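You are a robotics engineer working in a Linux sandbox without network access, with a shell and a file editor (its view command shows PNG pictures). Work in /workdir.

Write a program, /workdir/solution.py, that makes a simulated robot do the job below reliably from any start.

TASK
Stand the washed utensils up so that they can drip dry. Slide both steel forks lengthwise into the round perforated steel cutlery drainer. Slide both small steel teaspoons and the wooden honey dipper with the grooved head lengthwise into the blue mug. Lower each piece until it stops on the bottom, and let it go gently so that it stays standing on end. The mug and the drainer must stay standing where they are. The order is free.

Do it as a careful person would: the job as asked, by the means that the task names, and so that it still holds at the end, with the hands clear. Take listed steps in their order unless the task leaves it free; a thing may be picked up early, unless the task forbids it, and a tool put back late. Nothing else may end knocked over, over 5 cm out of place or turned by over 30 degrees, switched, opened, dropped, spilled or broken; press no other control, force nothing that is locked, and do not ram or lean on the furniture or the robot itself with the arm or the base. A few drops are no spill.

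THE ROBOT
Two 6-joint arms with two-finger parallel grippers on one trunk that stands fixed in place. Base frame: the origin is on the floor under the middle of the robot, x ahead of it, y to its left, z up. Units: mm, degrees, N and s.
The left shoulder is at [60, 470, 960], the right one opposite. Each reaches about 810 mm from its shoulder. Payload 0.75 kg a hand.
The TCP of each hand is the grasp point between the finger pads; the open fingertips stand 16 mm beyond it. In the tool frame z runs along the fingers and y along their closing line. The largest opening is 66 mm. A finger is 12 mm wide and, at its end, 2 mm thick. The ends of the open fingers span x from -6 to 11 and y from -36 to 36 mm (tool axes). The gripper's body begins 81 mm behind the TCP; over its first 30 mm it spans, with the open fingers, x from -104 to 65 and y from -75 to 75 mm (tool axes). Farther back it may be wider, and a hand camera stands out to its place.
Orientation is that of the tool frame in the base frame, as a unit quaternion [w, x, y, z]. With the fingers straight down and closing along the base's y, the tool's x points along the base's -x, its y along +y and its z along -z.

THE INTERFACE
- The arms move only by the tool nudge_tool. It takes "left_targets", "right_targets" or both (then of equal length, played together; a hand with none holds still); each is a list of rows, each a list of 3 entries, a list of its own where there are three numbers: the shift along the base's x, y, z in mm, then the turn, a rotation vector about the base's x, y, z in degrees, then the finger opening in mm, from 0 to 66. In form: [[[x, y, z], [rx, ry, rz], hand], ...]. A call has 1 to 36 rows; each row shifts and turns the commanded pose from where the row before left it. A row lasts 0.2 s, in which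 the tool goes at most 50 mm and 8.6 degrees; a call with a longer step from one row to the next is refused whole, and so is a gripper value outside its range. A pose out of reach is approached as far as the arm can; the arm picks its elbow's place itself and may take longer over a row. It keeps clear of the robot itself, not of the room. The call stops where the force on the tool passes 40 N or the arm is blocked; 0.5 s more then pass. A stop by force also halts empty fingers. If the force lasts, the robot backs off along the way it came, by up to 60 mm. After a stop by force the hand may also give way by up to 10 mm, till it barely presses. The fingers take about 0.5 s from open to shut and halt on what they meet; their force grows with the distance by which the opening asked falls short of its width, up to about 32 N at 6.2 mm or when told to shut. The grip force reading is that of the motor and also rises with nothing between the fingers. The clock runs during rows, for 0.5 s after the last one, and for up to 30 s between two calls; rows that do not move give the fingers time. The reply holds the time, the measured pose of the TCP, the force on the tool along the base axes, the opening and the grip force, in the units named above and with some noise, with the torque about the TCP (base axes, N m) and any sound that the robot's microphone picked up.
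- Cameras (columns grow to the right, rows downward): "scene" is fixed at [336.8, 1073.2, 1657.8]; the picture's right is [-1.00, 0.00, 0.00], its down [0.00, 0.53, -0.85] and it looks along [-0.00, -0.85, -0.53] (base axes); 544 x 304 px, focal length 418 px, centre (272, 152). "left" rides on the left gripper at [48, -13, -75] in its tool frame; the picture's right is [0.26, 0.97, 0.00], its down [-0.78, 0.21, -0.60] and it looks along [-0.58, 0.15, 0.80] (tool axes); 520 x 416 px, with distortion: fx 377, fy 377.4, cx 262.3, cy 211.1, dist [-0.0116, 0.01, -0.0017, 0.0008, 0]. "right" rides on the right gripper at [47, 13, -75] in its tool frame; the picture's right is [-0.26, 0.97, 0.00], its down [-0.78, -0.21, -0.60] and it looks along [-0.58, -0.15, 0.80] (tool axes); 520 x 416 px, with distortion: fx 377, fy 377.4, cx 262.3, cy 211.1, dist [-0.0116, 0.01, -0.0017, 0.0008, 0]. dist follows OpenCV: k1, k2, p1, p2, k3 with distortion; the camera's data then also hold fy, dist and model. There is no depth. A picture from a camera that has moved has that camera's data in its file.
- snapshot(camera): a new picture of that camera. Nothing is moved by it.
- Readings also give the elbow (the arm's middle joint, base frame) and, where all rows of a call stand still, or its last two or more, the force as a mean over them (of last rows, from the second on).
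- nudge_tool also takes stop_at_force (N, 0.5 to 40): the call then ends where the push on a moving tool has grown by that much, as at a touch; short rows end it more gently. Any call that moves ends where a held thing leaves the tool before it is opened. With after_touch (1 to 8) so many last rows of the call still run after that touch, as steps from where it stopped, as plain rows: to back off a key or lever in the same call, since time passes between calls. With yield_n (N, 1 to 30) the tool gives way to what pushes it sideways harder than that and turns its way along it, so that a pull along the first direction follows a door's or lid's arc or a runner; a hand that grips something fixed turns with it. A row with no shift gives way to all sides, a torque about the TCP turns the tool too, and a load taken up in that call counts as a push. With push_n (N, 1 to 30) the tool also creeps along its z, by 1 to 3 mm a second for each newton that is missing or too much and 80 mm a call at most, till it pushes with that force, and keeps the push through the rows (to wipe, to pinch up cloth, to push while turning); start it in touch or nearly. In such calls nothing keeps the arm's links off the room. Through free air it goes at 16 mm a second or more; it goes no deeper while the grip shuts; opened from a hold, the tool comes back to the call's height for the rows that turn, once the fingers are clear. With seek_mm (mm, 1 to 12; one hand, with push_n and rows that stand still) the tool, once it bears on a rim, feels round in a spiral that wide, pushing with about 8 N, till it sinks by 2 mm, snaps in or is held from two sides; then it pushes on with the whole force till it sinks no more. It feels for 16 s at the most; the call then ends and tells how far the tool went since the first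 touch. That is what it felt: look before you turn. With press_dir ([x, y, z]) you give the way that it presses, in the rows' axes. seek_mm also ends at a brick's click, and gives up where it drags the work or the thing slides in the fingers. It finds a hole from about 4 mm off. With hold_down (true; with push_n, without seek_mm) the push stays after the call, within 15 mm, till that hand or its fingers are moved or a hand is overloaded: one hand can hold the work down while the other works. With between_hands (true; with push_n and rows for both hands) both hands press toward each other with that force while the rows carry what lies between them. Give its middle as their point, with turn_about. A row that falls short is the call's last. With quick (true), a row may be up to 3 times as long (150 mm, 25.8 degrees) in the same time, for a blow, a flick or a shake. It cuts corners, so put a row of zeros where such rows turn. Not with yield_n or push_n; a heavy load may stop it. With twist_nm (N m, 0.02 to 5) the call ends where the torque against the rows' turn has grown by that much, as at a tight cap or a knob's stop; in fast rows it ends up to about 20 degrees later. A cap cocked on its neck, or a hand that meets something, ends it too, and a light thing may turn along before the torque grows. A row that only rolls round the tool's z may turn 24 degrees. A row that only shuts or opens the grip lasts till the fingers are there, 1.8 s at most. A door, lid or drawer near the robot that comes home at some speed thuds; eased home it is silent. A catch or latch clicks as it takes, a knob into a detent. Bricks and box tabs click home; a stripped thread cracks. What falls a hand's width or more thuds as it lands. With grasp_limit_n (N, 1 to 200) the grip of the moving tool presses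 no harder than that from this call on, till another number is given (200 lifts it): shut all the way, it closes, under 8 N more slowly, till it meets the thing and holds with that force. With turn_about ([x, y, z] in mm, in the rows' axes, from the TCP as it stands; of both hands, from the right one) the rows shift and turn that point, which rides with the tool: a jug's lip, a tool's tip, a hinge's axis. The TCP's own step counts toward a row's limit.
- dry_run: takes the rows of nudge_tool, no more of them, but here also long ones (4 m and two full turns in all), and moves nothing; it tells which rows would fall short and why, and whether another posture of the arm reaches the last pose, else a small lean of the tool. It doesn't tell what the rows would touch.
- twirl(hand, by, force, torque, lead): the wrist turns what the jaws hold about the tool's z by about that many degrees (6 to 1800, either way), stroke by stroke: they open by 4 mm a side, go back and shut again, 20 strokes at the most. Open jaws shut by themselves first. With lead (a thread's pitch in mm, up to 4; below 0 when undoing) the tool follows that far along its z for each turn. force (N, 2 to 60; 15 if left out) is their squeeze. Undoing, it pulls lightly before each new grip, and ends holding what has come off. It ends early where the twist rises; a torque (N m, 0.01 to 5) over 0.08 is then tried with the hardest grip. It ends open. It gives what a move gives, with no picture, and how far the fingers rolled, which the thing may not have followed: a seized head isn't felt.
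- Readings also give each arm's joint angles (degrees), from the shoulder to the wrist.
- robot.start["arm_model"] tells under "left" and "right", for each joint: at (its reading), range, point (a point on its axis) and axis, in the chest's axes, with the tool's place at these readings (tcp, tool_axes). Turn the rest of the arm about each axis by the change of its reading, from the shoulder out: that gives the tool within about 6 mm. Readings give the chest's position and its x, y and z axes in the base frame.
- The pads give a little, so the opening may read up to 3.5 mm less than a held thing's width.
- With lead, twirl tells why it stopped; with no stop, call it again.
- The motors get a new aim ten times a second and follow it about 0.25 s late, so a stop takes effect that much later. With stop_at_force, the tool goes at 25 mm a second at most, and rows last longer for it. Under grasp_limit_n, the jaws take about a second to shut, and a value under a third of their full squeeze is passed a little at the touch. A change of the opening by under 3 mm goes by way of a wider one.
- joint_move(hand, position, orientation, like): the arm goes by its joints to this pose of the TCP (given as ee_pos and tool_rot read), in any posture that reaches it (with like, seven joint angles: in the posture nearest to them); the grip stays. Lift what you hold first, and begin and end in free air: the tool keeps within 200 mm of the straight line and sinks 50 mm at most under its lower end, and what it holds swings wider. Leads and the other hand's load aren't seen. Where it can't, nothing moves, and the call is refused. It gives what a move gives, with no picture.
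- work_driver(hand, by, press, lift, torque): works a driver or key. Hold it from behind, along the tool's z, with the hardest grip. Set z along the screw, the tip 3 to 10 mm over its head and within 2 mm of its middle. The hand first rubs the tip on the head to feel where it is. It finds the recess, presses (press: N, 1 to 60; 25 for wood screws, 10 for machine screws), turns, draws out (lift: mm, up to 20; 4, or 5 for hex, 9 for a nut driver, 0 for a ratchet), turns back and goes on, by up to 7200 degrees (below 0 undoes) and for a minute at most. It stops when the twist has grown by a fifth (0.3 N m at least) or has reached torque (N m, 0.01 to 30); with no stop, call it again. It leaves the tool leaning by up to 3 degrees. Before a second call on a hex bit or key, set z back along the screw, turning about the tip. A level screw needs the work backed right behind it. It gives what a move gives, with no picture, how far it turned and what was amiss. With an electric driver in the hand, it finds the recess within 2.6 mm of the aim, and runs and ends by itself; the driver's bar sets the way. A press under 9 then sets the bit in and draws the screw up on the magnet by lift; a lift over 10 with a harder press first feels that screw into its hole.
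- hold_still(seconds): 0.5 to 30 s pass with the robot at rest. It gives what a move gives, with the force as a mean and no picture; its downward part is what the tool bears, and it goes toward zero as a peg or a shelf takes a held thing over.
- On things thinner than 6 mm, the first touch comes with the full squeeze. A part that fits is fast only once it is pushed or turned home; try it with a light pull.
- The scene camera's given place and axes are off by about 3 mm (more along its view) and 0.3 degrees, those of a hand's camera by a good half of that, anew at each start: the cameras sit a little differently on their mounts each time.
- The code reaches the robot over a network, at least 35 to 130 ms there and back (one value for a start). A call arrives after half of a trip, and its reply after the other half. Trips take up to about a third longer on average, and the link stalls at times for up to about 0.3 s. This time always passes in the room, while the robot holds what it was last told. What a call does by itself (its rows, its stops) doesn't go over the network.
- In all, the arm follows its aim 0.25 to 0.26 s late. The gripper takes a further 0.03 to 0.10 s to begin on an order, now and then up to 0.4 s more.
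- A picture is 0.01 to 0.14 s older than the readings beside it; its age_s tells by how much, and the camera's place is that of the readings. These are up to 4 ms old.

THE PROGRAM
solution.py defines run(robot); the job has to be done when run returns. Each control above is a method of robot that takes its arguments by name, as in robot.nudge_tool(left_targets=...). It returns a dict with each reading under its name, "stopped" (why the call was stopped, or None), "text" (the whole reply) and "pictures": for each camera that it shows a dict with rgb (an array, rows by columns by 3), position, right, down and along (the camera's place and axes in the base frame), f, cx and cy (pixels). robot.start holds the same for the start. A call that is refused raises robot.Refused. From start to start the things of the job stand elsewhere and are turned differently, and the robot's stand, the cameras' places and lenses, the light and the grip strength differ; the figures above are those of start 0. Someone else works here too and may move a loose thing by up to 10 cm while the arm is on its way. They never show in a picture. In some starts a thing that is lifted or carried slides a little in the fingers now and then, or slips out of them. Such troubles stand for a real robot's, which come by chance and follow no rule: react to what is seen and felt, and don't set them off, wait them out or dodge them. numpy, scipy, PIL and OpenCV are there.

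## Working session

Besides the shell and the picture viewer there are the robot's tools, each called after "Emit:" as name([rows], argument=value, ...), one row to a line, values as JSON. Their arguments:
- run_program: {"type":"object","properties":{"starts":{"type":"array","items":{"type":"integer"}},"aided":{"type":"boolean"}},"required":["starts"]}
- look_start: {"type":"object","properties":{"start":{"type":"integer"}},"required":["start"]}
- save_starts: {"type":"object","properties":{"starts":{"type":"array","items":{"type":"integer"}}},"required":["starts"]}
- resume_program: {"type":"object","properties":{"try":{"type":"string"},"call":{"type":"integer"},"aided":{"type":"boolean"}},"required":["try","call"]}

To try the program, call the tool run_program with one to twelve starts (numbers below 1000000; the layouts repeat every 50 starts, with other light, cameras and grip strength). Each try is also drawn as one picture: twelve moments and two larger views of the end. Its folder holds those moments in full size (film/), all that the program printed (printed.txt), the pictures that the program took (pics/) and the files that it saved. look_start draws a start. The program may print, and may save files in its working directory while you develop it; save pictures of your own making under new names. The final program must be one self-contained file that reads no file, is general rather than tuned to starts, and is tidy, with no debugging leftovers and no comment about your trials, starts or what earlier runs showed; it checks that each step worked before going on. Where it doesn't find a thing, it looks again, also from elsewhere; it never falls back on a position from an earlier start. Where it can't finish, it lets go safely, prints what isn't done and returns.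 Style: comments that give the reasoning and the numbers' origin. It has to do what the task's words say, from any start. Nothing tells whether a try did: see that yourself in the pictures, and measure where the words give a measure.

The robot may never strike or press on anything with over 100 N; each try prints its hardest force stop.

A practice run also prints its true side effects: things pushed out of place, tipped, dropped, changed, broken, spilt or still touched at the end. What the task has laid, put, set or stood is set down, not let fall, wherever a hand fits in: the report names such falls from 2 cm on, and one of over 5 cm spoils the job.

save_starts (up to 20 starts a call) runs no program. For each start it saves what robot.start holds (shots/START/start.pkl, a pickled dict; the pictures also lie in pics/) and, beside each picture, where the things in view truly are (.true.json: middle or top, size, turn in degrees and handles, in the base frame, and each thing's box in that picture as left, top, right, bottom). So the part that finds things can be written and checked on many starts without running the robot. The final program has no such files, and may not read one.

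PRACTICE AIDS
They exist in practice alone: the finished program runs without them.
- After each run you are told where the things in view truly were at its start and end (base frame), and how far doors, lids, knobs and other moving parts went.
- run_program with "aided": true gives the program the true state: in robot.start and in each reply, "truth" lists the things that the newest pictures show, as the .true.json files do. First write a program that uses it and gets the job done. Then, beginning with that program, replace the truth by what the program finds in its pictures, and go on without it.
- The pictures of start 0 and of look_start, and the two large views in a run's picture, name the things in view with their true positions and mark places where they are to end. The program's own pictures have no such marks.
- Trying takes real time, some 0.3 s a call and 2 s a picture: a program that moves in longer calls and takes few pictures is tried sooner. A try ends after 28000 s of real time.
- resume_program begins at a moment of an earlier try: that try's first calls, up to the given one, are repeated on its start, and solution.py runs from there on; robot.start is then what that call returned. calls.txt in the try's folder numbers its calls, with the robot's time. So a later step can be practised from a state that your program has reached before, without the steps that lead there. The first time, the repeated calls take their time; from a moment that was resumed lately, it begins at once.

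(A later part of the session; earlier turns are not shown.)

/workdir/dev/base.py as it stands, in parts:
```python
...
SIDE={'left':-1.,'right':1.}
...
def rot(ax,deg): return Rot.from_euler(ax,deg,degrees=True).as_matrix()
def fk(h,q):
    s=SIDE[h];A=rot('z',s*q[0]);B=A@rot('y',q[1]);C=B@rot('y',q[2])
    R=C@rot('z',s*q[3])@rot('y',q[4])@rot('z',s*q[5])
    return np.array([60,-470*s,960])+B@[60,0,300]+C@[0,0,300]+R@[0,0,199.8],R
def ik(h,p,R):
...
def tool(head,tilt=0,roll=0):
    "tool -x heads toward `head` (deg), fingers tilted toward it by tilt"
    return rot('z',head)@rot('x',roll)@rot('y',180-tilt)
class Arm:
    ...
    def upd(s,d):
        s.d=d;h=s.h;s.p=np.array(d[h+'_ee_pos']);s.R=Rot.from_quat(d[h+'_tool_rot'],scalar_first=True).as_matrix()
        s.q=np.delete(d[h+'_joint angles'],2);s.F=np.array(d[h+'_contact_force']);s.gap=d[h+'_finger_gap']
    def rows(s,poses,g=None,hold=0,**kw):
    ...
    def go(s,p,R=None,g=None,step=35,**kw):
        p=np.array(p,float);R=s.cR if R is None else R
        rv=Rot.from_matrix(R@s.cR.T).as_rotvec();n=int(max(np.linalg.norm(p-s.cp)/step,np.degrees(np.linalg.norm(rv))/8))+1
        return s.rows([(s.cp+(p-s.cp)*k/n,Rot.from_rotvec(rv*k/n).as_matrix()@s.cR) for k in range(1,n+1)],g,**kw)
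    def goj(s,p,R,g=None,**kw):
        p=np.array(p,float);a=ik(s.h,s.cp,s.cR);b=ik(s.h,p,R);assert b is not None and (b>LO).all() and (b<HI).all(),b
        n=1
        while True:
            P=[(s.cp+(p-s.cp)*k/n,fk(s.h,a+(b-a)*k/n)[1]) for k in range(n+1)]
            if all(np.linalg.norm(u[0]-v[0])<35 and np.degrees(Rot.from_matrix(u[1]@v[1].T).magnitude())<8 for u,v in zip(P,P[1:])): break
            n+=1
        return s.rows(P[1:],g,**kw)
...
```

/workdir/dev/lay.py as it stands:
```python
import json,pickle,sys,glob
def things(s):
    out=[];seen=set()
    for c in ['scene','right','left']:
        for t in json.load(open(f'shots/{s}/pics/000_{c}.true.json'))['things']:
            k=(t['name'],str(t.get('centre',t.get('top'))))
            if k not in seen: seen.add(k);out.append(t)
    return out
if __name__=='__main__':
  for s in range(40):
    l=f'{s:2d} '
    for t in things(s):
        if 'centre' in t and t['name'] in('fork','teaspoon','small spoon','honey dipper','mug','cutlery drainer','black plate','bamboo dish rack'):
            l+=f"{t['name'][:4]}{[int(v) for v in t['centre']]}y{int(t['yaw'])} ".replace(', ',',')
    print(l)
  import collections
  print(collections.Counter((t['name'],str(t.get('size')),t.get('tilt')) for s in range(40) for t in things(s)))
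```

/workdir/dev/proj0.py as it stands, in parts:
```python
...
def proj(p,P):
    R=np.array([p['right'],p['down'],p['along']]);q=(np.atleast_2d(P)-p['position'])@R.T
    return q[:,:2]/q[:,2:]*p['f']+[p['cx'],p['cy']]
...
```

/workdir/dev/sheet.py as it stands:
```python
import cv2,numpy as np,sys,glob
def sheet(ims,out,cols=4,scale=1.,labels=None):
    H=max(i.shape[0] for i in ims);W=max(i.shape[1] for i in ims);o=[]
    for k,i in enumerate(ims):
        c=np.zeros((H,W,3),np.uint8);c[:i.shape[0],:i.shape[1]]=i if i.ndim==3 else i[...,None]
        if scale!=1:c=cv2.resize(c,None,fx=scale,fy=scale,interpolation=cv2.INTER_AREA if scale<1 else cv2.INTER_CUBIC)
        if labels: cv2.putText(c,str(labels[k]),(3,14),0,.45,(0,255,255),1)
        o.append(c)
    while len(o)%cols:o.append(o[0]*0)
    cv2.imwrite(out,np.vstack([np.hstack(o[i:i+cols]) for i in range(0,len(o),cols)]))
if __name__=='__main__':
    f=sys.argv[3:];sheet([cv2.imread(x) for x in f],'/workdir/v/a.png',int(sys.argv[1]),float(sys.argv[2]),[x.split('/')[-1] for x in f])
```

```bash
cd /workdir; cat > dev/sfm.py <<'E'
import sys;sys.path.insert(0,'/workdir/dev')
from base import *
from scipy.optimize import least_squares
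def K(p): return np.array([[p['f'],0,p['cx']],[0,p.get('fy',p['f']),p['cy']],[0,0,1]])
def Rc(p): return np.array([p['right'],p['down'],p['along']]).T
mask=np.full((416,520),255,np.uint8)
cv2.fillPoly(mask,[np.int32([[0,215],[138,150],[162,188],[122,416],[0,416]]),np.int32([[378,85],[520,92],[520,385],[380,138]])],0)
sift=cv2.SIFT_create(1500,contrastThreshold=0.015)
def feats(p):
    g=cv2.cvtColor(p['rgb'],cv2.COLOR_RGB2GRAY)
    k,d=sift.detectAndCompute(g,mask);d=np.sqrt(d/d.sum(1,keepdims=True))
    x=cv2.undistortPoints(np.float32([a.pt for a in k])[:,None],K(p),p['dist'])[:,0]
    return np.c_[x,np.ones(len(x))],d
def load(run):
    L=[d for d in pickle.load(open(f'/workdir/runs/{run}/log.pkl','rb')) if 'right' in d['pictures']]
    return [dict(p=d['pictures']['right'],q=np.delete(d['last']['right_joint angles'],2),last=d['last']) for d in L]
def matches(V):
    F=[feats(v['p']) for v in V];M=[]
    for i in range(len(V)):
        for j in range(i):
            if V[i]['p']['along']@V[j]['p']['along']<.8: continue
            S=F[i][1]@F[j][1].T;b=S.argmax(1);top=np.partition(S,-2,axis=1)[:,-2:]
            ok=((1-top[:,1])<.6*(1-top[:,0]))&(S.argmax(0)[b]==np.arange(len(b)))
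            ia=np.nonzero(ok)[0];ib=b[ok]
            if len(ia)<20: continue
            E,inl=cv2.findEssentialMat(F[i][0][ia,:2],F[j][0][ib,:2],np.eye(3),cv2.RANSAC,.999,1/377)
            inl=inl[:,0]>0
            if inl.sum()>=18: M.append((i,j,ia[inl],ib[inl]))
    return [f[0] for f in F],M
if __name__=='__main__':
    V=[];
    for r in ['006_start0','006_start50','006_start100']:
        l=load(r)
        for v in l: v['run']=r
        V+=l
    t=time.time();X,M=matches(V);print(len(V),len(M),np.mean([len(m[2]) for m in M]),np.mean([len(x) for x in X]),time.time()-t)
    pickle.dump((V,X,M),open('/workdir/dev/m.pkl','wb'))
E
python3 dev/sfm.py; python3 dev/sheet.py 8 0.45 runs/006_start50/pics/*right.png
```

```text
144 1774 38.64374295377677 574.8263888888889 134.2247142791748
```

View /workdir/v/a.png

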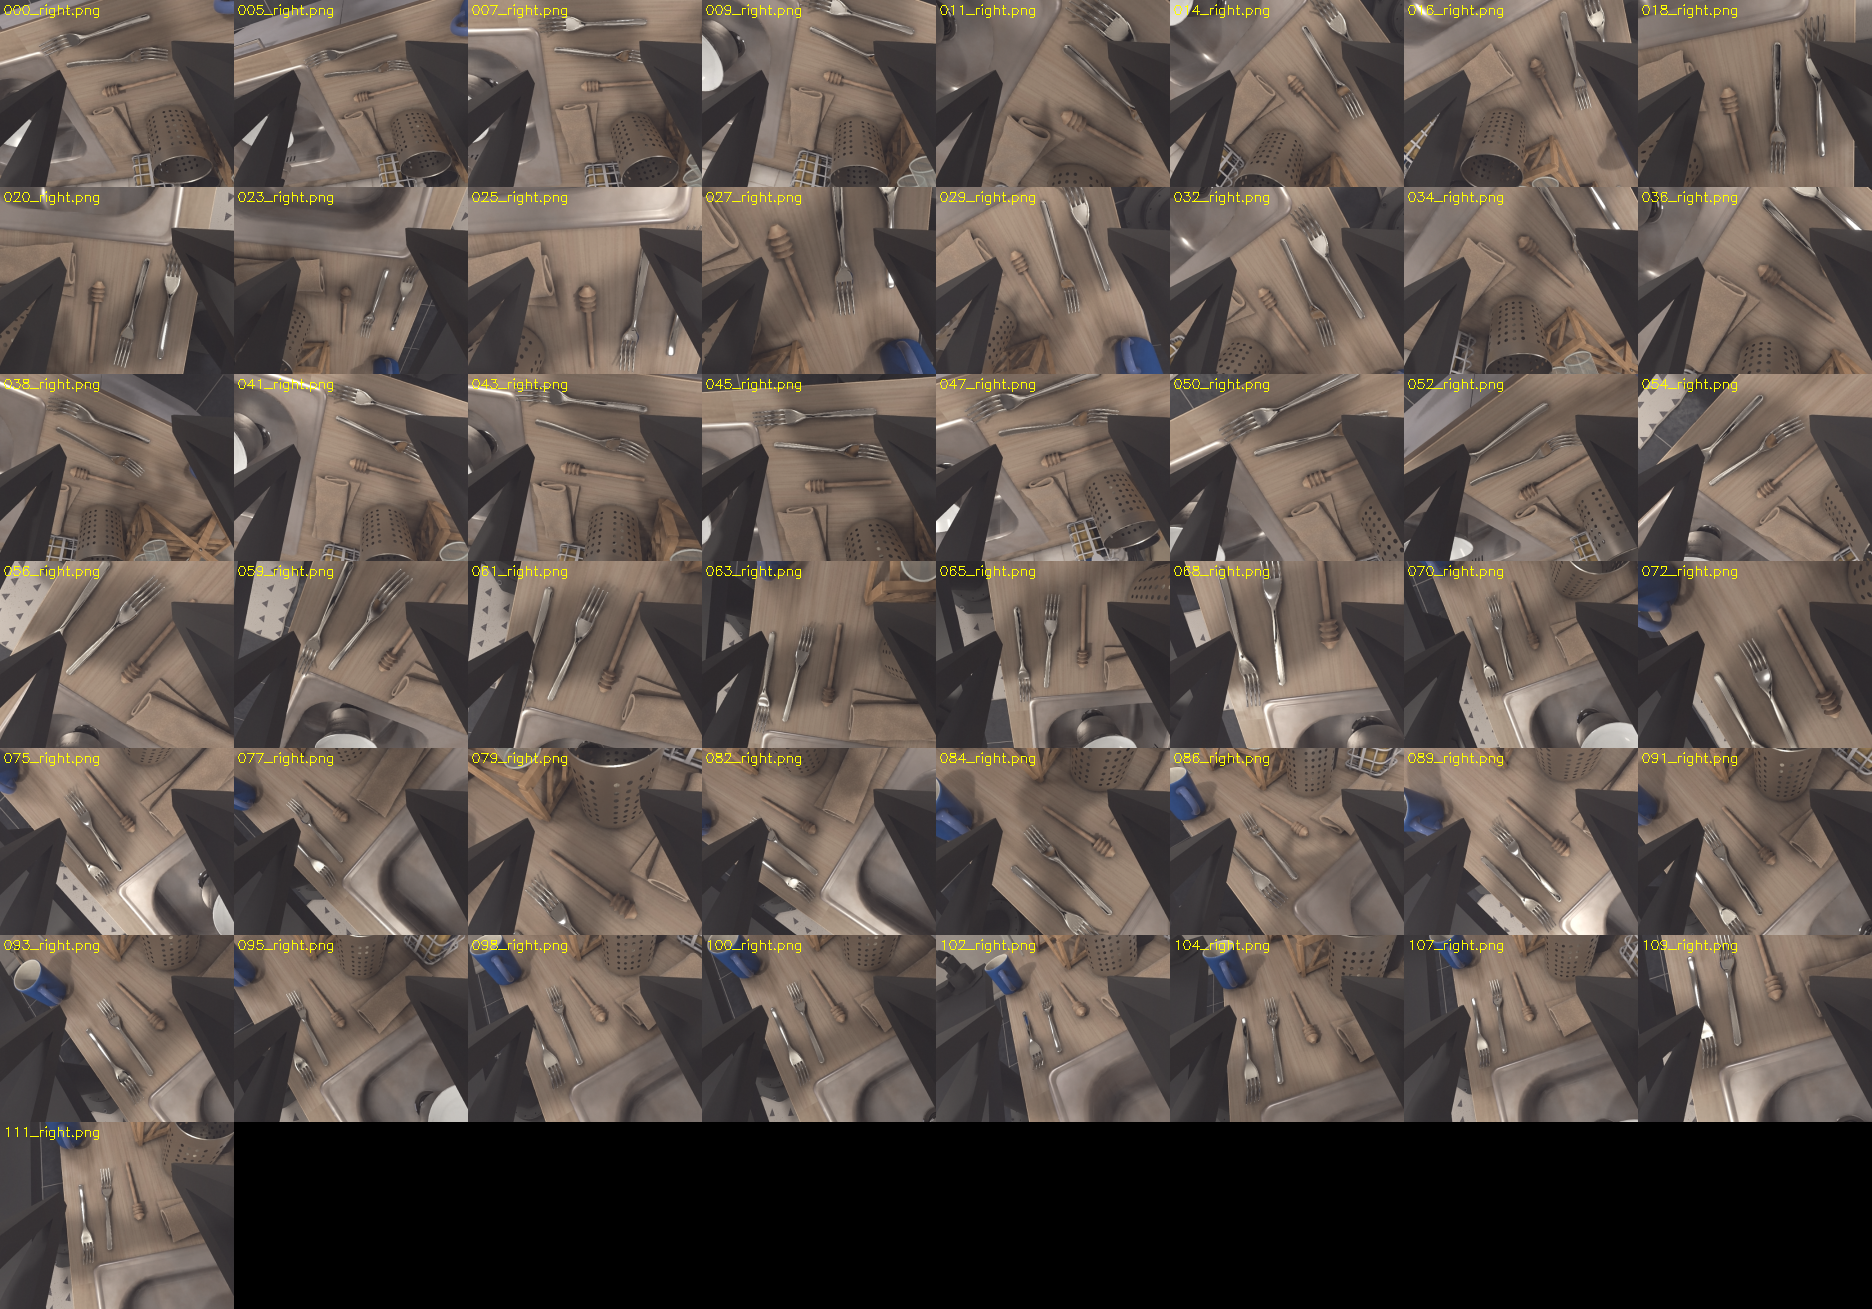

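```bash
cd /workdir; cat > dev/ba.py <<'E'
from sfm import *
import scipy.sparse as sp, scipy.sparse.linalg as spl
V,X,M=pickle.load(open('/workdir/dev/m.pkl','rb'))
n=len(V);C0=np.array([v['p']['position'] for v in V]);R0=Rot.from_matrix([Rc(v['p']) for v in V]).as_matrix()
I=np.concatenate([[m[0]]*len(m[2]) for m in M]);J=np.concatenate([[m[1]]*len(m[2]) for m in M])
IA=np.concatenate([m[2] for m in M]);JB=np.concatenate([m[3] for m in M])
A=np.vstack([X[m[0]][m[2]] for m in M]);B=np.vstack([X[m[1]][m[3]] for m in M])
def poses(d): return C0+d[:,:3],Rot.from_rotvec(d[:,3:],degrees=True).as_matrix()@R0
def epi(di,dj):
    Ci,Ri=poses(di);Cj,Rj=poses(dj);a=np.einsum('nij,nj->ni',Ri[I],A);b=np.einsum('nij,nj->ni',Rj[J],B);t=Ci[I]-Cj[J]
    ta=np.cross(t,a);tb=np.cross(t,b);return 377*(ta*b).sum(1)/np.sqrt((ta**2).sum(1)+(tb**2).sum(1))
d=np.zeros((n,6));far=np.linalg.norm(C0[I]-C0[J],axis=1)>25
pr=np.tile([1/6]*3+[1/3]*3,n)**2
for it,s in enumerate([20,10,10,5,5,3,2,2,1,1,1,.7,.7,.7]):
    r=epi(d,d);w=far/np.sqrt(1+(r/s)**2)/s/3;rows=[];cols=[];vals=[]
    for k in range(6):
        e=np.zeros(6);e[k]=1e-3
        for idx,rr in((I,epi(d+e,d)),(J,epi(d,d+e))): rows.append(np.arange(len(r)));cols.append(idx*6+k);vals.append((rr-r)/1e-3*w)
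    Jm=sp.csr_matrix((np.concatenate(vals),(np.concatenate(rows),np.concatenate(cols))),shape=(len(r),6*n))
    d-=np.linalg.solve((Jm.T@Jm).toarray()+np.diag(pr),Jm.T@(r*w)+pr*d.ravel()).reshape(n,6)
    print(it,np.median(abs(r[far])),end='; ')
# tracks
r=epi(d,d);ok=(abs(r)<1.2);off=np.r_[0,np.cumsum([len(x) for x in X])]
from scipy.sparse.csgraph import connected_components
nc,lab=connected_components(sp.csr_matrix((np.ones(ok.sum()),(off[I[ok]]+IA[ok],off[J[ok]]+JB[ok])),shape=(off[-1],)*2),directed=False)
cam=np.repeat(np.arange(n),np.diff(off));XX=np.vstack(X);keep=np.bincount(lab)[lab]>=4
cam=cam[keep];XX=XX[keep];_,lab=np.unique(lab[keep],return_inverse=True);m=lab.max()+1
C,R=poses(d);u=np.einsum('nij,nj->ni',R[cam],XX);u/=np.linalg.norm(u,axis=1)[:,None];Pj=np.eye(3)-u[:,:,None]*u[:,None]
w=np.ones(len(u))
for k in range(10):
    H=np.zeros((m,3,3));g=np.zeros((m,3));np.add.at(H,lab,w[:,None,None]*(Pj+1e-5*np.eye(3)));np.add.at(g,lab,w[:,None]*(np.einsum('nij,nj->ni',Pj,C[cam])+1e-5*(C[cam]+300*u)))
    P=np.linalg.solve(H,g[...,None])[...,0];e=np.linalg.norm(np.einsum('nij,nj->ni',Pj,P[lab]-C[cam]),axis=1);w=1/(1+e*e)
def res(d,P):
    C,R=poses(d);q=np.einsum('nji,nj->ni',R[cam],P[lab]-C[cam]);return 377*(q[:,:2]/q[:,2:]-XX[:,:2])
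for it in range(20):
    r=res(d,P);e=np.linalg.norm(r,axis=1);w=1/(1+(e/1.5)**2)/.6
    Jc=np.stack([(res(d+np.eye(6)[k]*1e-3,P)-r)*1e3 for k in range(6)],2)*w[:,None,None];Jp=np.stack([(res(d,P+np.eye(3)[k]*1e-3)-r)*1e3 for k in range(3)],2)*w[:,None,None]
    N=len(r);Jc=sp.bsr_matrix((Jc,cam,np.arange(N+1)),shape=(2*N,6*n)).tocsr();Hp=np.zeros((m,3,3));np.add.at(Hp,lab,np.einsum('nki,nkj->nij',Jp,Jp));Jp=sp.bsr_matrix((Jp,lab,np.arange(N+1)),shape=(2*N,3*m)).tocsr()
    Hi=sp.bsr_matrix((np.linalg.inv(Hp+1e-3*np.eye(3)),np.arange(m),np.arange(m+1))).tocsr();rw=(r*w[:,None]).ravel();W=Jc.T@Jp
    S=(Jc.T@Jc-W@Hi@W.T).toarray()+np.diag(pr);dc=-np.linalg.solve(S,Jc.T@rw+pr*d.ravel()-W@(Hi@(Jp.T@rw)))
    d+=dc.reshape(n,6);P+=(-Hi@(Jp.T@rw+W.T@dc)).reshape(m,3)
print('\nBA',m,np.median(e),np.mean(e<1.5));sd=np.sqrt(np.diag(np.linalg.inv(S))).reshape(n,6)
pickle.dump((d,sd,poses(d),P,np.bincount(lab,e<1)),open('/workdir/dev/ba.pkl','wb'))
for i in range(48): print(i,V[i]['q'].round(),*[f'{d[i+48*k].round(1)}{sd[i+48*k,:3].max():.1f}' for k in range(3)])
E
cd dev; python3 ba.py | tr -s ' '
```

```text
0 2.626248182295147; 1 0.636398350878805; 2 0.4821420139923198; 3 0.47778254220099037; 4 0.3924754499346376; 5 0.38662640268353987; 6 0.34575951747599004; 7 0.32321455398053023; 8 0.3197242254980412; 9 0.3037128496003215; 10 0.3001209431601182; 11 0.298836034340465; 12 0.2947422697669201; 13 0.2935471047568338; 
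BA 2022 0.6560866858910828 0.6950556562257313
0 [ 51. -3. 72. 2. 111. 52.] [ 2.9 -0.9 1.5 0.4 -1.6 -0.9]0.9 [ 4. -1. 2.6 0.4 -1.7 -0.9]0.8 [ 1.5 -0.5 5.9 0.5 -1.7 -0.6]0.9
1 [ 31. 2. 70. 10. 112. 18.] [ 1.9 -0.5 -1.5 -0.7 -1.3 -1. ]0.6 [ 2.7 0.4 -0.6 -0.7 -1.4 -1. ]0.6 [ 0.8 -0.4 3. -0.6 -1.4 -0.7]0.6
2 [ 37. 4. 70. -4. 112. 5.] [ 1.8 -0.8 -0.1 -0.6 -1.6 -0.5]0.6 [ 2.1 0.2 0.1 -0.5 -1.9 -0.6]0.6 [-0.3 -0.3 4.1 -0.3 -1.8 -0.3]0.6
3 [ 30. 0. 98. -6. 85. -16.] [-0.1 -1.3 0.1 -0.7 -1.7 0.7]0.7 [-0.3 0.9 0.3 -0.8 -2. 0.6]0.6 [-2.4 -0.2 4.3 -0.7 -1.9 0.9]0.8
4 [ 38. 13. 59. -14. 119. -29.] [ 1. -0.9 0.5 -0.6 -1.9 -0.2]0.6 [ 0.3 1.4 1. -0.7 -2.1 -0.3]0.6 [-0.4 -0.2 5.1 -0.4 -1.9 0. ]0.6
5 [ 24. 16. 52. -5. 115. -57.] [-0. 0.4 -0.2 -1.4 -1.5 -0.7]0.7 [-0.7 1.4 0.4 -1.2 -1.6 -0.7]0.7 [-1.6 0.1 4.1 -1.2 -1.6 -0.5]0.8
6 [ 38. 6. 88. -18. 93. -55.] [-0.7 -0.3 2.2 -0.4 -2.2 0.9]0.8 [-2.1 1.1 2.4 -0.3 -2.3 0.8]0.9 [-2.6 -0.7 6.6 -0.1 -2.1 1. ]0.9
7 [ 41. 12. 71. -30. 109. -75.] [ 0.4 -0.6 3.5 -0.5 -2.2 0.9]0.9 [-1.1 -0.2 3.2 -0.2 -2.3 0.8]0.9 [-1.8 0.1 7.5 -0.2 -2.1 1. ]1.4
8 [ 7. 6. 70. -0. 101. -103.] [ 0.6 -0.6 0.6 -1.9 -0.9 -0.5]0.8 [-1.3 0.9 2.4 -2.1 -1.1 -0.5]0.8 [-1.3 -2.5 5. -1.8 -1.1 -0.3]0.9
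9 [ 28. 12. 80. -14. 91. -72.] [-0.4 0.7 1.8 -1.1 -1.7 0.8]0.8 [-1.4 3.2 2.9 -1.3 -1.7 0.6]0.9 [-1.9 0.1 5.8 -0.8 -1.7 1. ]0.8
10 [ 31. 15. 77. 0. 92. -59.] [-3.4 -0.4 -0.6 -0.7 -2.2 0.3]0.6 [-3.2 0.9 0.2 -0.7 -2. 0.3]0.6 [-4.5 -1.3 4. -0.6 -2.2 0.5]0.6
11 [ 40. -2. 89. -11. 95. -41.] [-0. -1.2 1.3 -0.3 -2.2 0.3]0.6 [-0.8 0.1 1.9 -0.2 -2.3 0.3]0.6 [-1.6 -1.3 5.7 -0.2 -2.1 0.6]0.6
12 [ 43. 0. 89. -16. 102. -29.] [ 0.8 -1.7 1.5 -0.2 -2.1 0.7]0.6 [ 0.4 0.2 1.9 -0.2 -2.2 0.6]0.6 [-1.1 -1.2 5.8 -0. -2.1 0.9]0.6
13 [ 20. 13. 65. 6. 106. -39.] [ 0.1 0.5 -0.3 -1.6 -1. -0.6]0.7 [-1. 1.4 -1.1 -1.3 -1.4 -0.7]0.7 [-2.1 -1.1 2.4 -1.2 -1.4 -0.3]0.6
14 [ 30. 25. 54. -5. 119. -23.] [-1.1 2. -0.4 -1.5 -1.5 -0.2]0.5 [-0.8 2.3 -0.3 -1.2 -1.6 -0.2]0.5 [-2. 1.2 3.2 -0.9 -1.6 0.1]0.5
15 [ 41. -12. 90. 6. 100. 1.] [ 2.7 -1.3 1.4 -0.4 -1.5 -0.5]0.8 [ 2.7 -0.9 0.8 -0.1 -1.8 -0.6]0.9 [ 0.7 -2.2 5.6 -0.1 -1.7 -0.3]0.8
16 [ 34. 9. 61. 1. 121. 3.] [ 1. -0.3 -1.2 -0.7 -1.6 -0.8]0.6 [ 1.4 1. -0.5 -0.8 -1.7 -0.8]0.6 [-0.1 0.1 3.8 -0.5 -1.6 -0.5]0.6
17 [ 47. 9. 72. -3. 107. 25.] [-0.1 -1.4 -0.2 0.1 -2. -0.2]0.7 [ 0.5 -0.1 0.6 0.1 -2.2 -0.3]0.7 [-1.7 -0.4 4.2 0.3 -2.1 0.1]0.7
18 [ 35. 16. 61. 12. 118. 27.] [-1.1 -0.4 -1.8 -0.7 -1.4 -0.8]0.6 [-0.5 1.4 -1.5 -0.8 -1.7 -0.9]0.7 [-1.6 1.4 2.8 -0.6 -1.6 -0.6]0.7
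19 [ 42. -10. 97. 3. 82. 40.] [ 1.6 -1.8 2. 0. -1.5 -0. ]0.7 [ 2.2 -0.1 3.3 -0.2 -1.6 -0.2]0.7 [-0.6 -1.2 6.4 0. -1.7 0.2]0.7
20 [32. 1. 89. 12. 93. 40.] [-0.2 -1.3 -1.2 -0.8 -1.4 -0.2]0.6 [ 0.6 0.2 -0.7 -1. -1.5 -0.4]0.6 [-1.5 -0.1 3.7 -0.7 -1.7 -0.1]0.6
21 [54. -2. 97. -3. 77. 72.] [ 0. -0.3 3.7 0.5 -1.7 0.4]1.0 [-0.2 0. 4. 0.5 -2. 0.3]1.0 [-2.3 0. 7.7 0.7 -1.9 0.6]1.1
22 [39. 9. 71. 15. 98. 68.] [-0.8 0.4 -1.1 -0.4 -1.5 -0.9]0.7 [ 0.9 0.7 -0.3 -0.5 -1.5 -0.9]0.7 [-0.9 1.3 4. -0.4 -1.7 -0.9]0.7
23 [ 32. 18. 64. 19. 100. 72.] [-2.3 0.7 -2.3 -0.8 -1.3 -0.7]0.6 [-0.7 0.7 -1.8 -1. -1.3 -0.8]0.6 [-1.7 1.3 2.7 -0.8 -1.4 -0.5]0.6
24 [ 42. 15. 66. 8. 100. 90.] [-1.8 -0.6 0.3 -0.2 -1.7 -0.4]0.6 [-0.3 -0.3 1.6 -0.3 -1.7 -0.5]0.6 [-1.1 0.6 4.8 -0.1 -1.8 -0.2]0.7
25 [33. 16. 68. 21. 91. 90.] [-2.2 0.6 -1.7 -0.7 -1.2 -0.7]0.6 [-0.9 0.9 -1. -1. -1.2 -0.7]0.6 [-1.7 1.4 3.3 -0.8 -1.3 -0.4]0.6
26 [ 30. 24. 45. 31. 99. 102.] [-0.6 2. -2.3 -0.7 -0.6 -1.4]0.9 [ 0.9 1.6 -2.1 -0.9 -0.6 -1.5]0.8 [ 0.5 0.6 2.2 -0.6 -0.7 -1.2]0.8
27 [ 40. 16. 54. 11. 97. 118.] [-1.4 0.9 -0.1 -0.2 -1.6 -1. ]0.8 [-0.5 0.3 1.2 -0.3 -1.6 -1.1]0.7 [-0.7 1.8 4.9 -0.3 -1.6 -0.8]0.7
28 [ 25. 14. 77. 21. 84. 111.] [-6.5 5.1 -2.8 -2.2 -2. -0.4]0.8 [-3.9 2.2 -2. -1.8 -1.6 -0.6]1.2 [-1.5 2.8 1.2 -1.8 -1.2 -0.4]1.2
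29 [ 17. 12. 52. 30. 98. 121.] [ 3.1 0.3 -3. -0.7 -0.2 -1.7]1.4 [ 4.2 -1.9 -2.9 -0.7 -0.2 -1.8]1.5 [ 3.2 -0.8 1.5 -0.8 -0.5 -1.5]1.7
30 [ 33. 18. 73. 23. 70. 136.] [-5.8 -1.3 0.7 -0.1 -1.5 -0.5]1.9 [-3.2 0.2 0.6 -0.9 -1. -0.4]2.7 [ 0.6 -1. 1.1 -0.4 -0.3 -0.7]5.2
31 [ 23. 10. 59. 17. 88. 141.] [ 1. -0.1 -0.4 -0.6 -0.9 -1.2]0.7 [ 0.9 -0.7 -0.5 -0.8 -0.9 -1.3]0.8 [ 1.8 -0.7 4.1 -0.7 -1. -1. ]0.7
32 [ -3. -2. 79. 40. 81. 127.] [ 0.7 -2.2 -5.3 -1.1 0.2 -1.4]0.9 [ 0.8 -2.8 -5. -1.3 0.3 -1.5]0.8 [ 0.2 -3.9 -0.8 -1.4 0.1 -1.2]0.8
33 [ 27. -2. 107. 37. 23. 134.] [-4.6 0.9 1.8 -0.3 -0.8 0.3]0.6 [-3.9 0.1 1.9 -0.5 -0.7 0.2]0.7 [-5.8 -2.1 5.2 -0.4 -0.8 0.3]0.7
34 [ 8. -6. 83. 26. 70. 143.] [ 0.9 -1. -1.5 -1. -0.5 -1. ]0.8 [ 1.5 -2.5 -1.5 -1.1 -0.3 -1.1]0.7 [ 1.1 -2.7 3. -1.2 -0.5 -0.9]0.8
35 [ 33. -20. 118. 19. 29. 149.] [-2.9 -0.6 3.9 0.2 -1.3 0.5]0.8 [-4. -1.3 3.4 -0. -1.4 0.3]0.8 [-3.3 -2.2 8. -0.2 -1.2 0.5]0.7
36 [-14. -34. 142. 87. 62. 66.] [ 0.1 0.6 -5.4 -1.4 2.4 0. ]0.9 [ 0.6 -0.6 -5.1 -1.6 2.6 -0. ]0.9 [-1.4 -2.5 -1.8 -1.7 2.4 0. ]0.9
37 [ 25. 7. 72. 21. 73. 150.] [-0.8 0.6 -0.3 -0.7 -1. -0.8]0.9 [-0.5 -1.2 -0.7 -0.7 -0.8 -0.9]0.8 [ 0.5 -1.4 3.6 -0.8 -0.8 -0.7]0.9
38 [ 16. -11. 102. 39. 50. 120.] [ 0.4 0.3 -0.7 -0.9 -0.2 -0.6]0.6 [ 1. -1.5 -0.5 -1. -0.1 -0.6]0.6 [ 0.2 -2.1 3.7 -1.2 -0.2 -0.5]0.6
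39 [ 2. -12. 100. 54. 70. 116.] [ 0.7 -0. -4.7 -1.4 0.7 -1. ]0.7 [ 2. -1. -4.7 -1.6 0.9 -1. ]0.7 [ 1.9 -3.2 -0.5 -1.7 0.7 -0.9]0.6
40 [ -3. -11. 92. 49. 73. 103.] [ 4. -0.9 -5. -1.2 0.9 -1.2]0.7 [ 4.1 -2.4 -5.1 -1.3 1. -1.2]0.7 [ 3.8 -3.8 -1. -1.2 0.9 -1.1]0.8
41 [-15. -11. 115. 72. 78. 75.] [ 0.9 2.4 -6.8 -1.8 2.3 -0.3]0.6 [ 1.4 1.9 -7. -2. 2.4 -0.3]0.6 [ 1.1 -1. -3.2 -2. 2.2 -0.2]0.6
42 [-5. -9. 98. 57. 79. 98.] [ 2. 0.3 -5.9 -1.5 1.3 -1. ]0.7 [ 2.7 -0.8 -6.6 -1.7 1.4 -1. ]0.7 [ 2. -3.2 -3.1 -1.5 1.1 -0.9]0.7
43 [-28. 4. 107. 76. 99. 73.] [ 1.8 6. -9.1 -1.8 3.4 0.3]0.8 [ 2.7 5. -9.7 -1.9 3.5 0.2]0.8 [ 3.6 1.5 -6.6 -1.9 3.4 0.4]0.9
44 [-13. -2. 110. 77. 87. 66.] [ 0.1 4.8 -7.3 -2. 2.5 0.1]0.6 [ 0.9 3.9 -7.9 -2.2 2.6 0. ]0.6 [ 1.4 0.8 -4.3 -2.1 2.5 0.1]0.7
45 [-14. 4. 82. 63. 96. 88.] [ 3.9 2.6 -8.1 -1.6 2.1 -1.2]0.8 [ 5.2 1.7 -8.2 -1.8 2.1 -1.2]0.8 [ 4.6 -0.9 -4.5 -1.7 1.9 -1.1]0.8
46 [ 1. 0. 98. 49. 78. 84.] [-1.4 1. -6.1 -1.8 0.8 -0.5]0.7 [-0.3 0. -6.2 -1.9 0.9 -0.5]0.7 [-0.1 0.1 -1.7 -2.1 0.6 -0.3]1.2
47 [-5. -0. 82. 58. 94. 88.] [ 2.1 2. -6.5 -1.6 1.2 -1.3]0.7 [ 3.2 1.4 -6.1 -1.8 1.3 -1.4]0.7 [ 3.6 -1.5 -2.7 -1.6 1.2 -1.2]0.7
```

```bash
cd /workdir/dev; cat > anch.py <<'E'
from sfm import *
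V,X,M=pickle.load(open('m.pkl','rb'));d,sd,(C,R),P,cnt=pickle.load(open('ba.pkl','rb'))
def proj(i,Q):
    p=V[i]['p'];q=(Q-C[i])@R[i];return cv2.projectPoints(q.reshape(-1,3),np.zeros(3),np.zeros(3),K(p),p['dist'])[0].reshape(Q.shape[:-1]+(2,))
if __name__=='__main__':
    from sheet import sheet
    ims=[];ids=[0,4,6,27,33,41]
    for i in ids:
        im=cv2.resize(V[i]['p']['rgb'][...,::-1],None,fx=1.25,fy=1.25)
        th=np.linspace(0,2*np.pi,60);ring=np.c_[np.cos(th),np.sin(th),0*th]
        for l in [ring*57+[610,-129,1035],ring*39+[334,21,995],np.array([[345,-132.5,902],[345,-327.5,921]]),np.array([[469,-99,904.],[469,-257,914]])]:
            cv2.polylines(im,[np.int32(proj(i,l)*1.25)],False,(0,255,0),1)
        ims.append(im)
    sheet(ims,'/workdir/v/a.png',3,1,ids)
E
python3 anch.py
```

```text
(no output)
```

View /workdir/v/a.png

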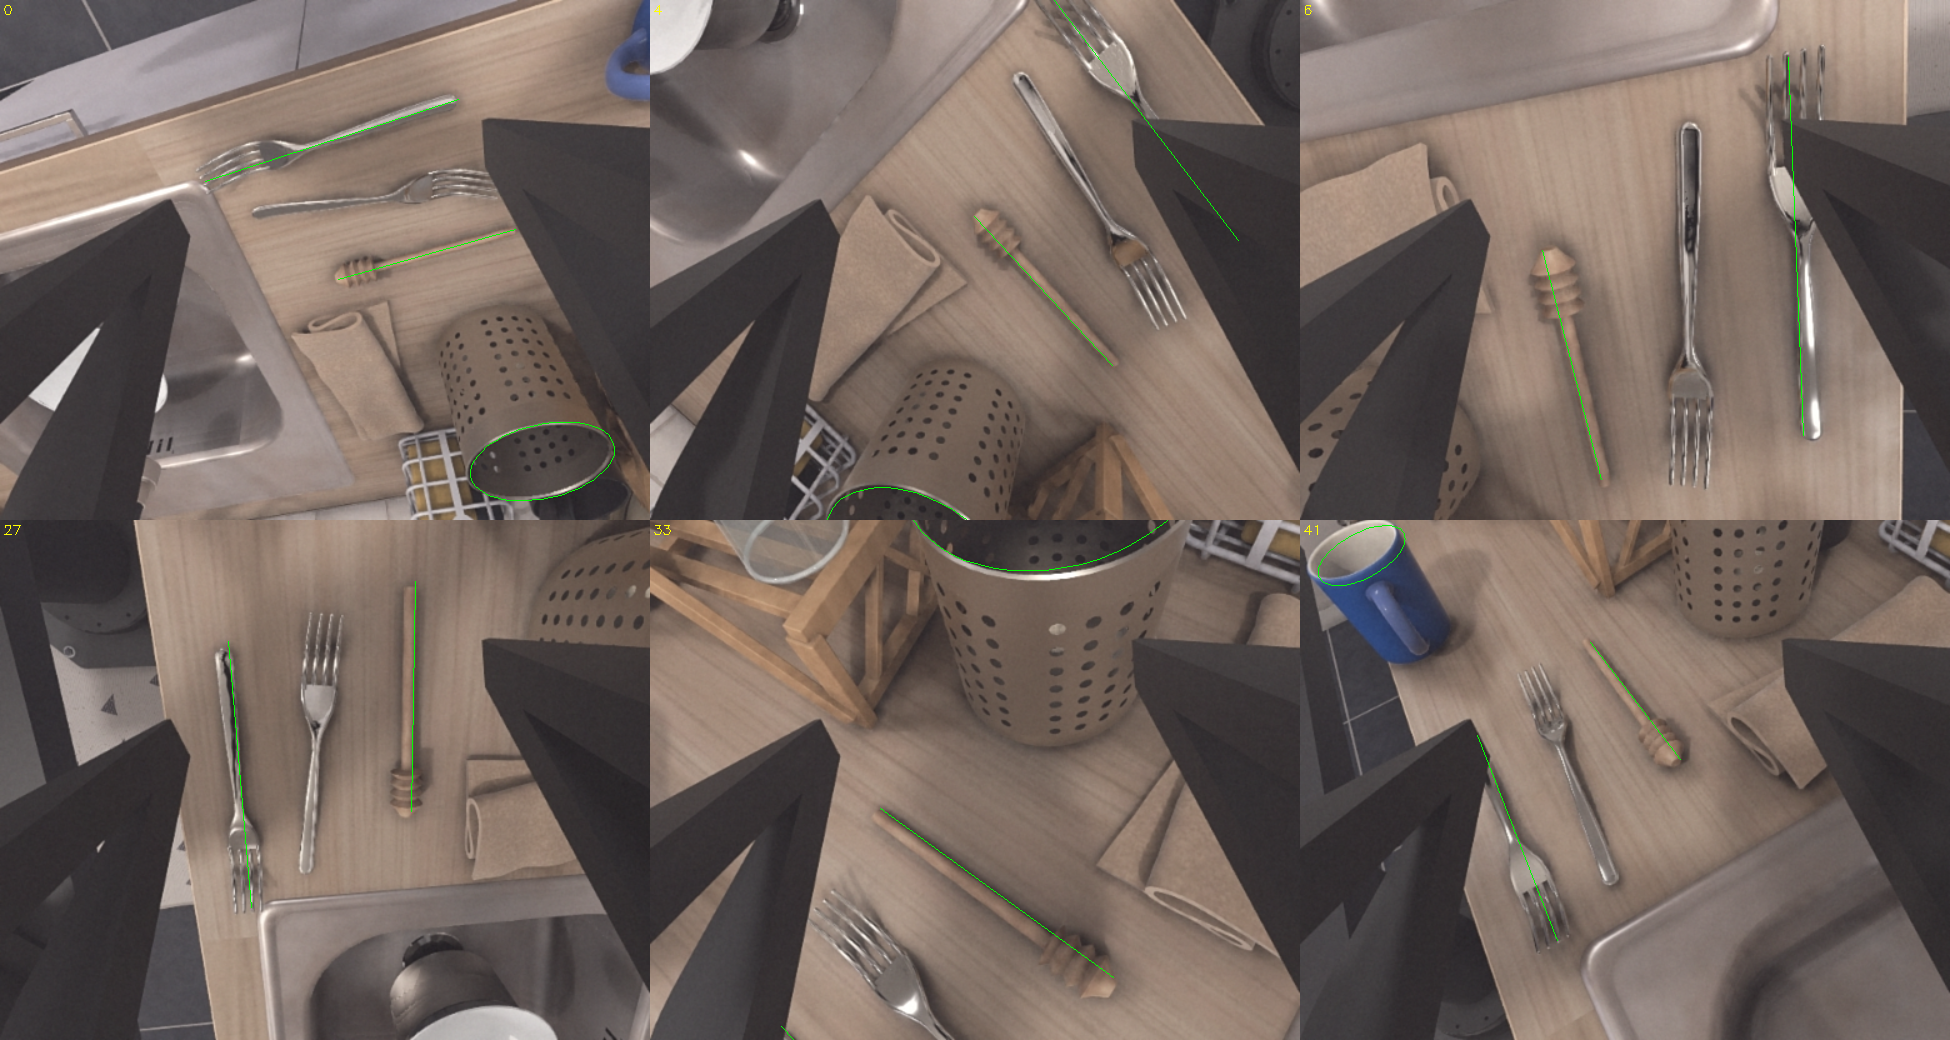

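```bash
cd /workdir/dev; cat > fitm.py <<'E'
from sfm import *
np.set_printoptions(precision=2)
V,X,M=pickle.load(open('m.pkl','rb'));d,sd,(C,R),P,cnt=pickle.load(open('ba.pkl','rb'))
def chain(h,q):
    s=SIDE[h];A=rot('z',s*q[0]);B=A@rot('y',q[1]);Cc=B@rot('y',q[2]);D=Cc@rot('z',s*q[3]);E=D@rot('y',q[4]);Rt=E@rot('z',s*q[5])
    sh=np.array([60,-470*s,960]);el=sh+B@[60,0,300];wr=el+Cc@[0,0,300]
    return np.array([sh,sh,el,wr,wr,wr]),np.array([[0,0,s],A[:,1],A[:,1],s*Cc[:,2],D[:,1],s*E[:,2]]),wr+Rt[:,2]*199.8,Rt
def cols(v):
    pt,ax,tcp,Rt=chain('right',v['q']);c=v['p']['position']
    Jq=np.vstack([np.cross(ax,c-pt).T*np.pi/180,ax.T])
    Jm=np.zeros((6,6));Jm[:3,:3]=Rt;Jm[3:,3:]=Rt
    ms=[(.79,pt[1]+(pt[2]-pt[1])*.68,1),(.32,pt[2]+(pt[3]-pt[2])*.35,2),(.41,pt[2]+(pt[3]-pt[2])*.84,3),(.085,pt[3]+Rt[:,2]*47,4),(.42,tcp+Rt@[-34,0,-105],5),(.17,tcp+Rt@[0,0,-45],5)]
    tq=np.array([sum(ax[j]@np.cross(p-pt[j],[0,0,-m*9.81e-3]) for m,p,k in ms if k>=j) for j in range(6)])
    G=np.zeros((6,7));G[:,:6]=np.eye(6);G[:3,3:6]=np.cross(np.eye(3),c-[450,-200,900]).T*np.pi/180;G[:3,6]=(c-[450,-200,900])/100
    return Jq,Jm,tq,G
CC=[cols(v) for v in V]
def fit(name,f,show=False):
    A=[];
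    for i,v in enumerate(V):
        per,sh=f(*CC[i]);k=per.shape[1];a=np.zeros((6,3*k));a[:,i//48*k:i//48*k+k]=per;A.append(np.hstack([a,sh,CC[i][3]]))
    A=np.array(A);w=np.array([1,1,1,5,5,5.])*(sd[:,:3].max(1)<1.1)[:,None]
    AA=(A*w[...,None]).reshape(-1,A.shape[2]);x=np.linalg.solve(AA.T@AA+.1*np.eye(A.shape[2]),AA.T@(d*w).ravel());r=(d-A@x)
    print(name,'rms',r[w[:,0]>0].std(0));print(x[:3*k].reshape(3,k),x[3*k:-7],x[-7:])
    if show:
        for i in range(48): print(i,CC[i][2].round(2),r[i],r[i+96])
Z=np.zeros((6,0))
fit('off',lambda Jq,Jm,t,G:(Jq,Z))
fit('off+mount',lambda Jq,Jm,t,G:(np.c_[Jq,Jm],Z))
fit('off+mount+sag',lambda Jq,Jm,t,G:(np.c_[Jq,Jm],Jq*t))
fit('off+mount+sag+play',lambda Jq,Jm,t,G:(np.c_[Jq,Jm],np.c_[Jq*t,Jq*np.tanh(t/.05)]))
E
python3 fitm.py
```

```text
off rms [1.17 1.11 0.7  0.17 0.2  0.11]
[[ 1.39  0.08  0.39 -2.53 -2.02  1.01]
 [ 1.39  0.17  0.22 -2.61 -2.    1.14]
 [ 1.27  0.01 -0.15 -2.43 -1.58  0.96]] [] [-6.31 -3.75  4.58  0.56  0.98 -0.17 -0.5 ]
off+mount rms [0.82 0.73 0.5  0.16 0.16 0.06]
[[ 1.36 -0.03  0.24 -2.57 -1.87  0.59 -0.46  0.19  1.49 -0.09  0.16  0.53]
 [ 1.36 -0.02  0.18 -2.61 -1.85  1.25 -1.24  0.68  0.96 -0.05  0.05 -0.04]
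 [ 1.32 -0.04  0.21 -2.47 -1.87  0.95  1.06  1.3  -2.5  -0.02 -0.   -0.03]] [] [-6.27 -3.73  4.25  0.53  1.01 -0.09 -0.52]
off+mount+sag rms [0.81 0.73 0.5  0.16 0.16 0.06]
[[ 1.36 -0.09  0.76 -2.57 -1.86  0.61 -0.51  0.19  1.35 -0.08  0.14  0.51]
 [ 1.36 -0.08  0.71 -2.61 -1.85  1.27 -1.29  0.67  0.81 -0.04  0.03 -0.05]
 [ 1.31 -0.1   0.73 -2.47 -1.86  0.94  1.01  1.32 -2.64 -0.02 -0.02 -0.02]] [ 0.   -0.   -0.15 -0.11 -0.09  0.31] [-6.17 -3.67  3.39  0.49  1.05 -0.09 -0.44]
off+mount+sag+play rms [0.83 0.74 0.5  0.15 0.15 0.06]
[[ 1.36 -0.03  0.26 -2.57 -1.86  0.61 -0.51  0.19  1.27 -0.07  0.14  0.52]
 [ 1.37 -0.02  0.2  -2.61 -1.85  1.26 -1.29  0.68  0.74 -0.03  0.02 -0.04]
 [ 1.32 -0.04  0.23 -2.47 -1.86  0.95  1.    1.31 -2.71 -0.01 -0.02 -0.02]] [ 0.   -0.01 -0.2  -0.31  0.15  0.09  0.   -0.08  0.69  0.06 -0.06  0.  ] [-6.22 -3.7   2.92  0.47  1.09 -0.09 -0.42]
```

```bash
cd /workdir
cat > dev/e3.py <<'E'
def run(robot):
    log=[];L=Arm(robot,'left',log);R=Arm(robot,'right',log);D=[]
    rng=np.random.default_rng(1)
    try:
        L.goj([250,400,1150],tool(0,0))
        for A,l in ((R,[([350,-250,1000],tool(-90,-10)),([300,-300,1050],tool(-90,-30)),([520,-270,1150],tool(-130,-70))]),(L,[([350,230,1000],tool(90,-10)),([330,50,1130],tool(100,-70))])):
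          for p,Rt in l:
            A.goj(p,Rt,hold=2);q0=ik(A.h,A.cp,A.cR);last=q0
            seq=[q0+np.array([1,-1,1,1,-1,1])*a for a in [0,1,2,3,4,3,2,1,0,-1,-2,-3,-4,-3,-2,-1,0,1]]+[q0+rng.uniform(-4,4,6)*[1,.7,.7,1,1,1] for k in range(8)]
            for q in seq:
                A.go(*fk(A.h,q));a=A.q.copy();D.append((A.h,q,a,A.F.copy()));print(A.h[0],q,a-q,A.F)
            A.upd(robot.hold_still(seconds=2));print('after wait',A.q-q,A.F)
    finally:
        pickle.dump(D,open('D.pkl','wb'))
E
(cat dev/base.py; echo VERB=False; cat dev/e3.py) > solution.py; python3 - <<'E'
import pickle
for s in range(50):
    d=pickle.load(open(f'/workdir/shots/{s}/start.pkl','rb'))
    if s>13 or s==8: print(s,*[[int(v) for v in d[h+'_ee_pos']] for h in('left','right')],*[round(d[h+'_tool_rot'][2],2) for h in('left','right')],end=' | ')
E
```

```text
8 [285, 54, 1112] [315, -160, 1094] 1.0 1.0 | 14 [278, 81, 1093] [261, -126, 1093] 1.0 1.0 | 15 [285, 50, 1092] [339, -244, 1094] 1.0 1.0 | 16 [283, 64, 1091] [343, -238, 1093] 1.0 1.0 | 17 [286, 48, 1092] [289, -203, 1147] 1.0 1.0 | 18 [279, 76, 1092] [258, -132, 1137] 1.0 1.0 | 19 [396, 469, 1089] [413, -388, 1093] 1.0 1.0 | 20 [288, 33, 1091] [295, -195, 1094] 1.0 1.0 | 21 [287, 36, 1092] [299, -292, 1177] 1.0 1.0 | 22 [287, 40, 1091] [307, -284, 1171] 1.0 1.0 | 23 [397, 470, 1126] [321, -267, 1131] 1.0 1.0 | 24 [287, 38, 1091] [386, -359, 1094] 1.0 1.0 | 25 [300, 469, 1156] [273, -317, 1160] 1.0 1.0 | 26 [289, 25, 1092] [292, -199, 1122] 1.0 1.0 | 27 [283, 61, 1092] [277, -220, 1135] 1.0 1.0 | 28 [285, 51, 1092] [303, -183, 1093] 1.0 1.0 | 29 [285, 56, 1115] [279, -218, 1154] 1.0 1.0 | 30 [288, 26, 1091] [344, -237, 1093] 1.0 1.0 | 31 [286, 48, 1092] [310, -280, 1171] 1.0 1.0 | 32 [281, 73, 1093] [267, -111, 1093] 1.0 1.0 | 33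 [396, 470, 1091] [328, -259, 1094] 1.0 1.0 | 34 [282, 69, 1092] [305, -180, 1093] 1.0 1.0 | 35 [289, 22, 1094] [288, -303, 1183] 1.0 1.0 | 36 [288, 27, 1091] [327, -260, 1095] 1.0 1.0 | 37 [281, 70, 1092] [295, -195, 1094] 1.0 1.0 | 38 [269, 109, 1092] [301, -186, 1114] 1.0 1.0 | 39 [396, 469, 1090] [329, -258, 1094] 1.0 1.0 | 40 [285, 54, 1092] [294, -196, 1094] 1.0 1.0 | 41 [284, 57, 1092] [345, -235, 1094] 1.0 1.0 | 42 [286, 49, 1091] [311, -168, 1093] 1.0 1.0 | 43 [268, 111, 1125] [344, -237, 1093] 1.0 1.0 | 44 [396, 469, 1088] [338, -245, 1093] 1.0 1.0 | 45 [396, 470, 1090] [346, -294, 1094] 1.0 1.0 | 46 [285, 55, 1092] [326, -262, 1124] 1.0 1.0 | 47 [281, 72, 1092] [257, -133, 1119] 1.0 1.0 | 48 [300, 469, 1158] [295, -297, 1170] 1.0 1.0 | 49 [287, 42, 1092] [305, -285, 1119] 1.0 1.0 | 
```

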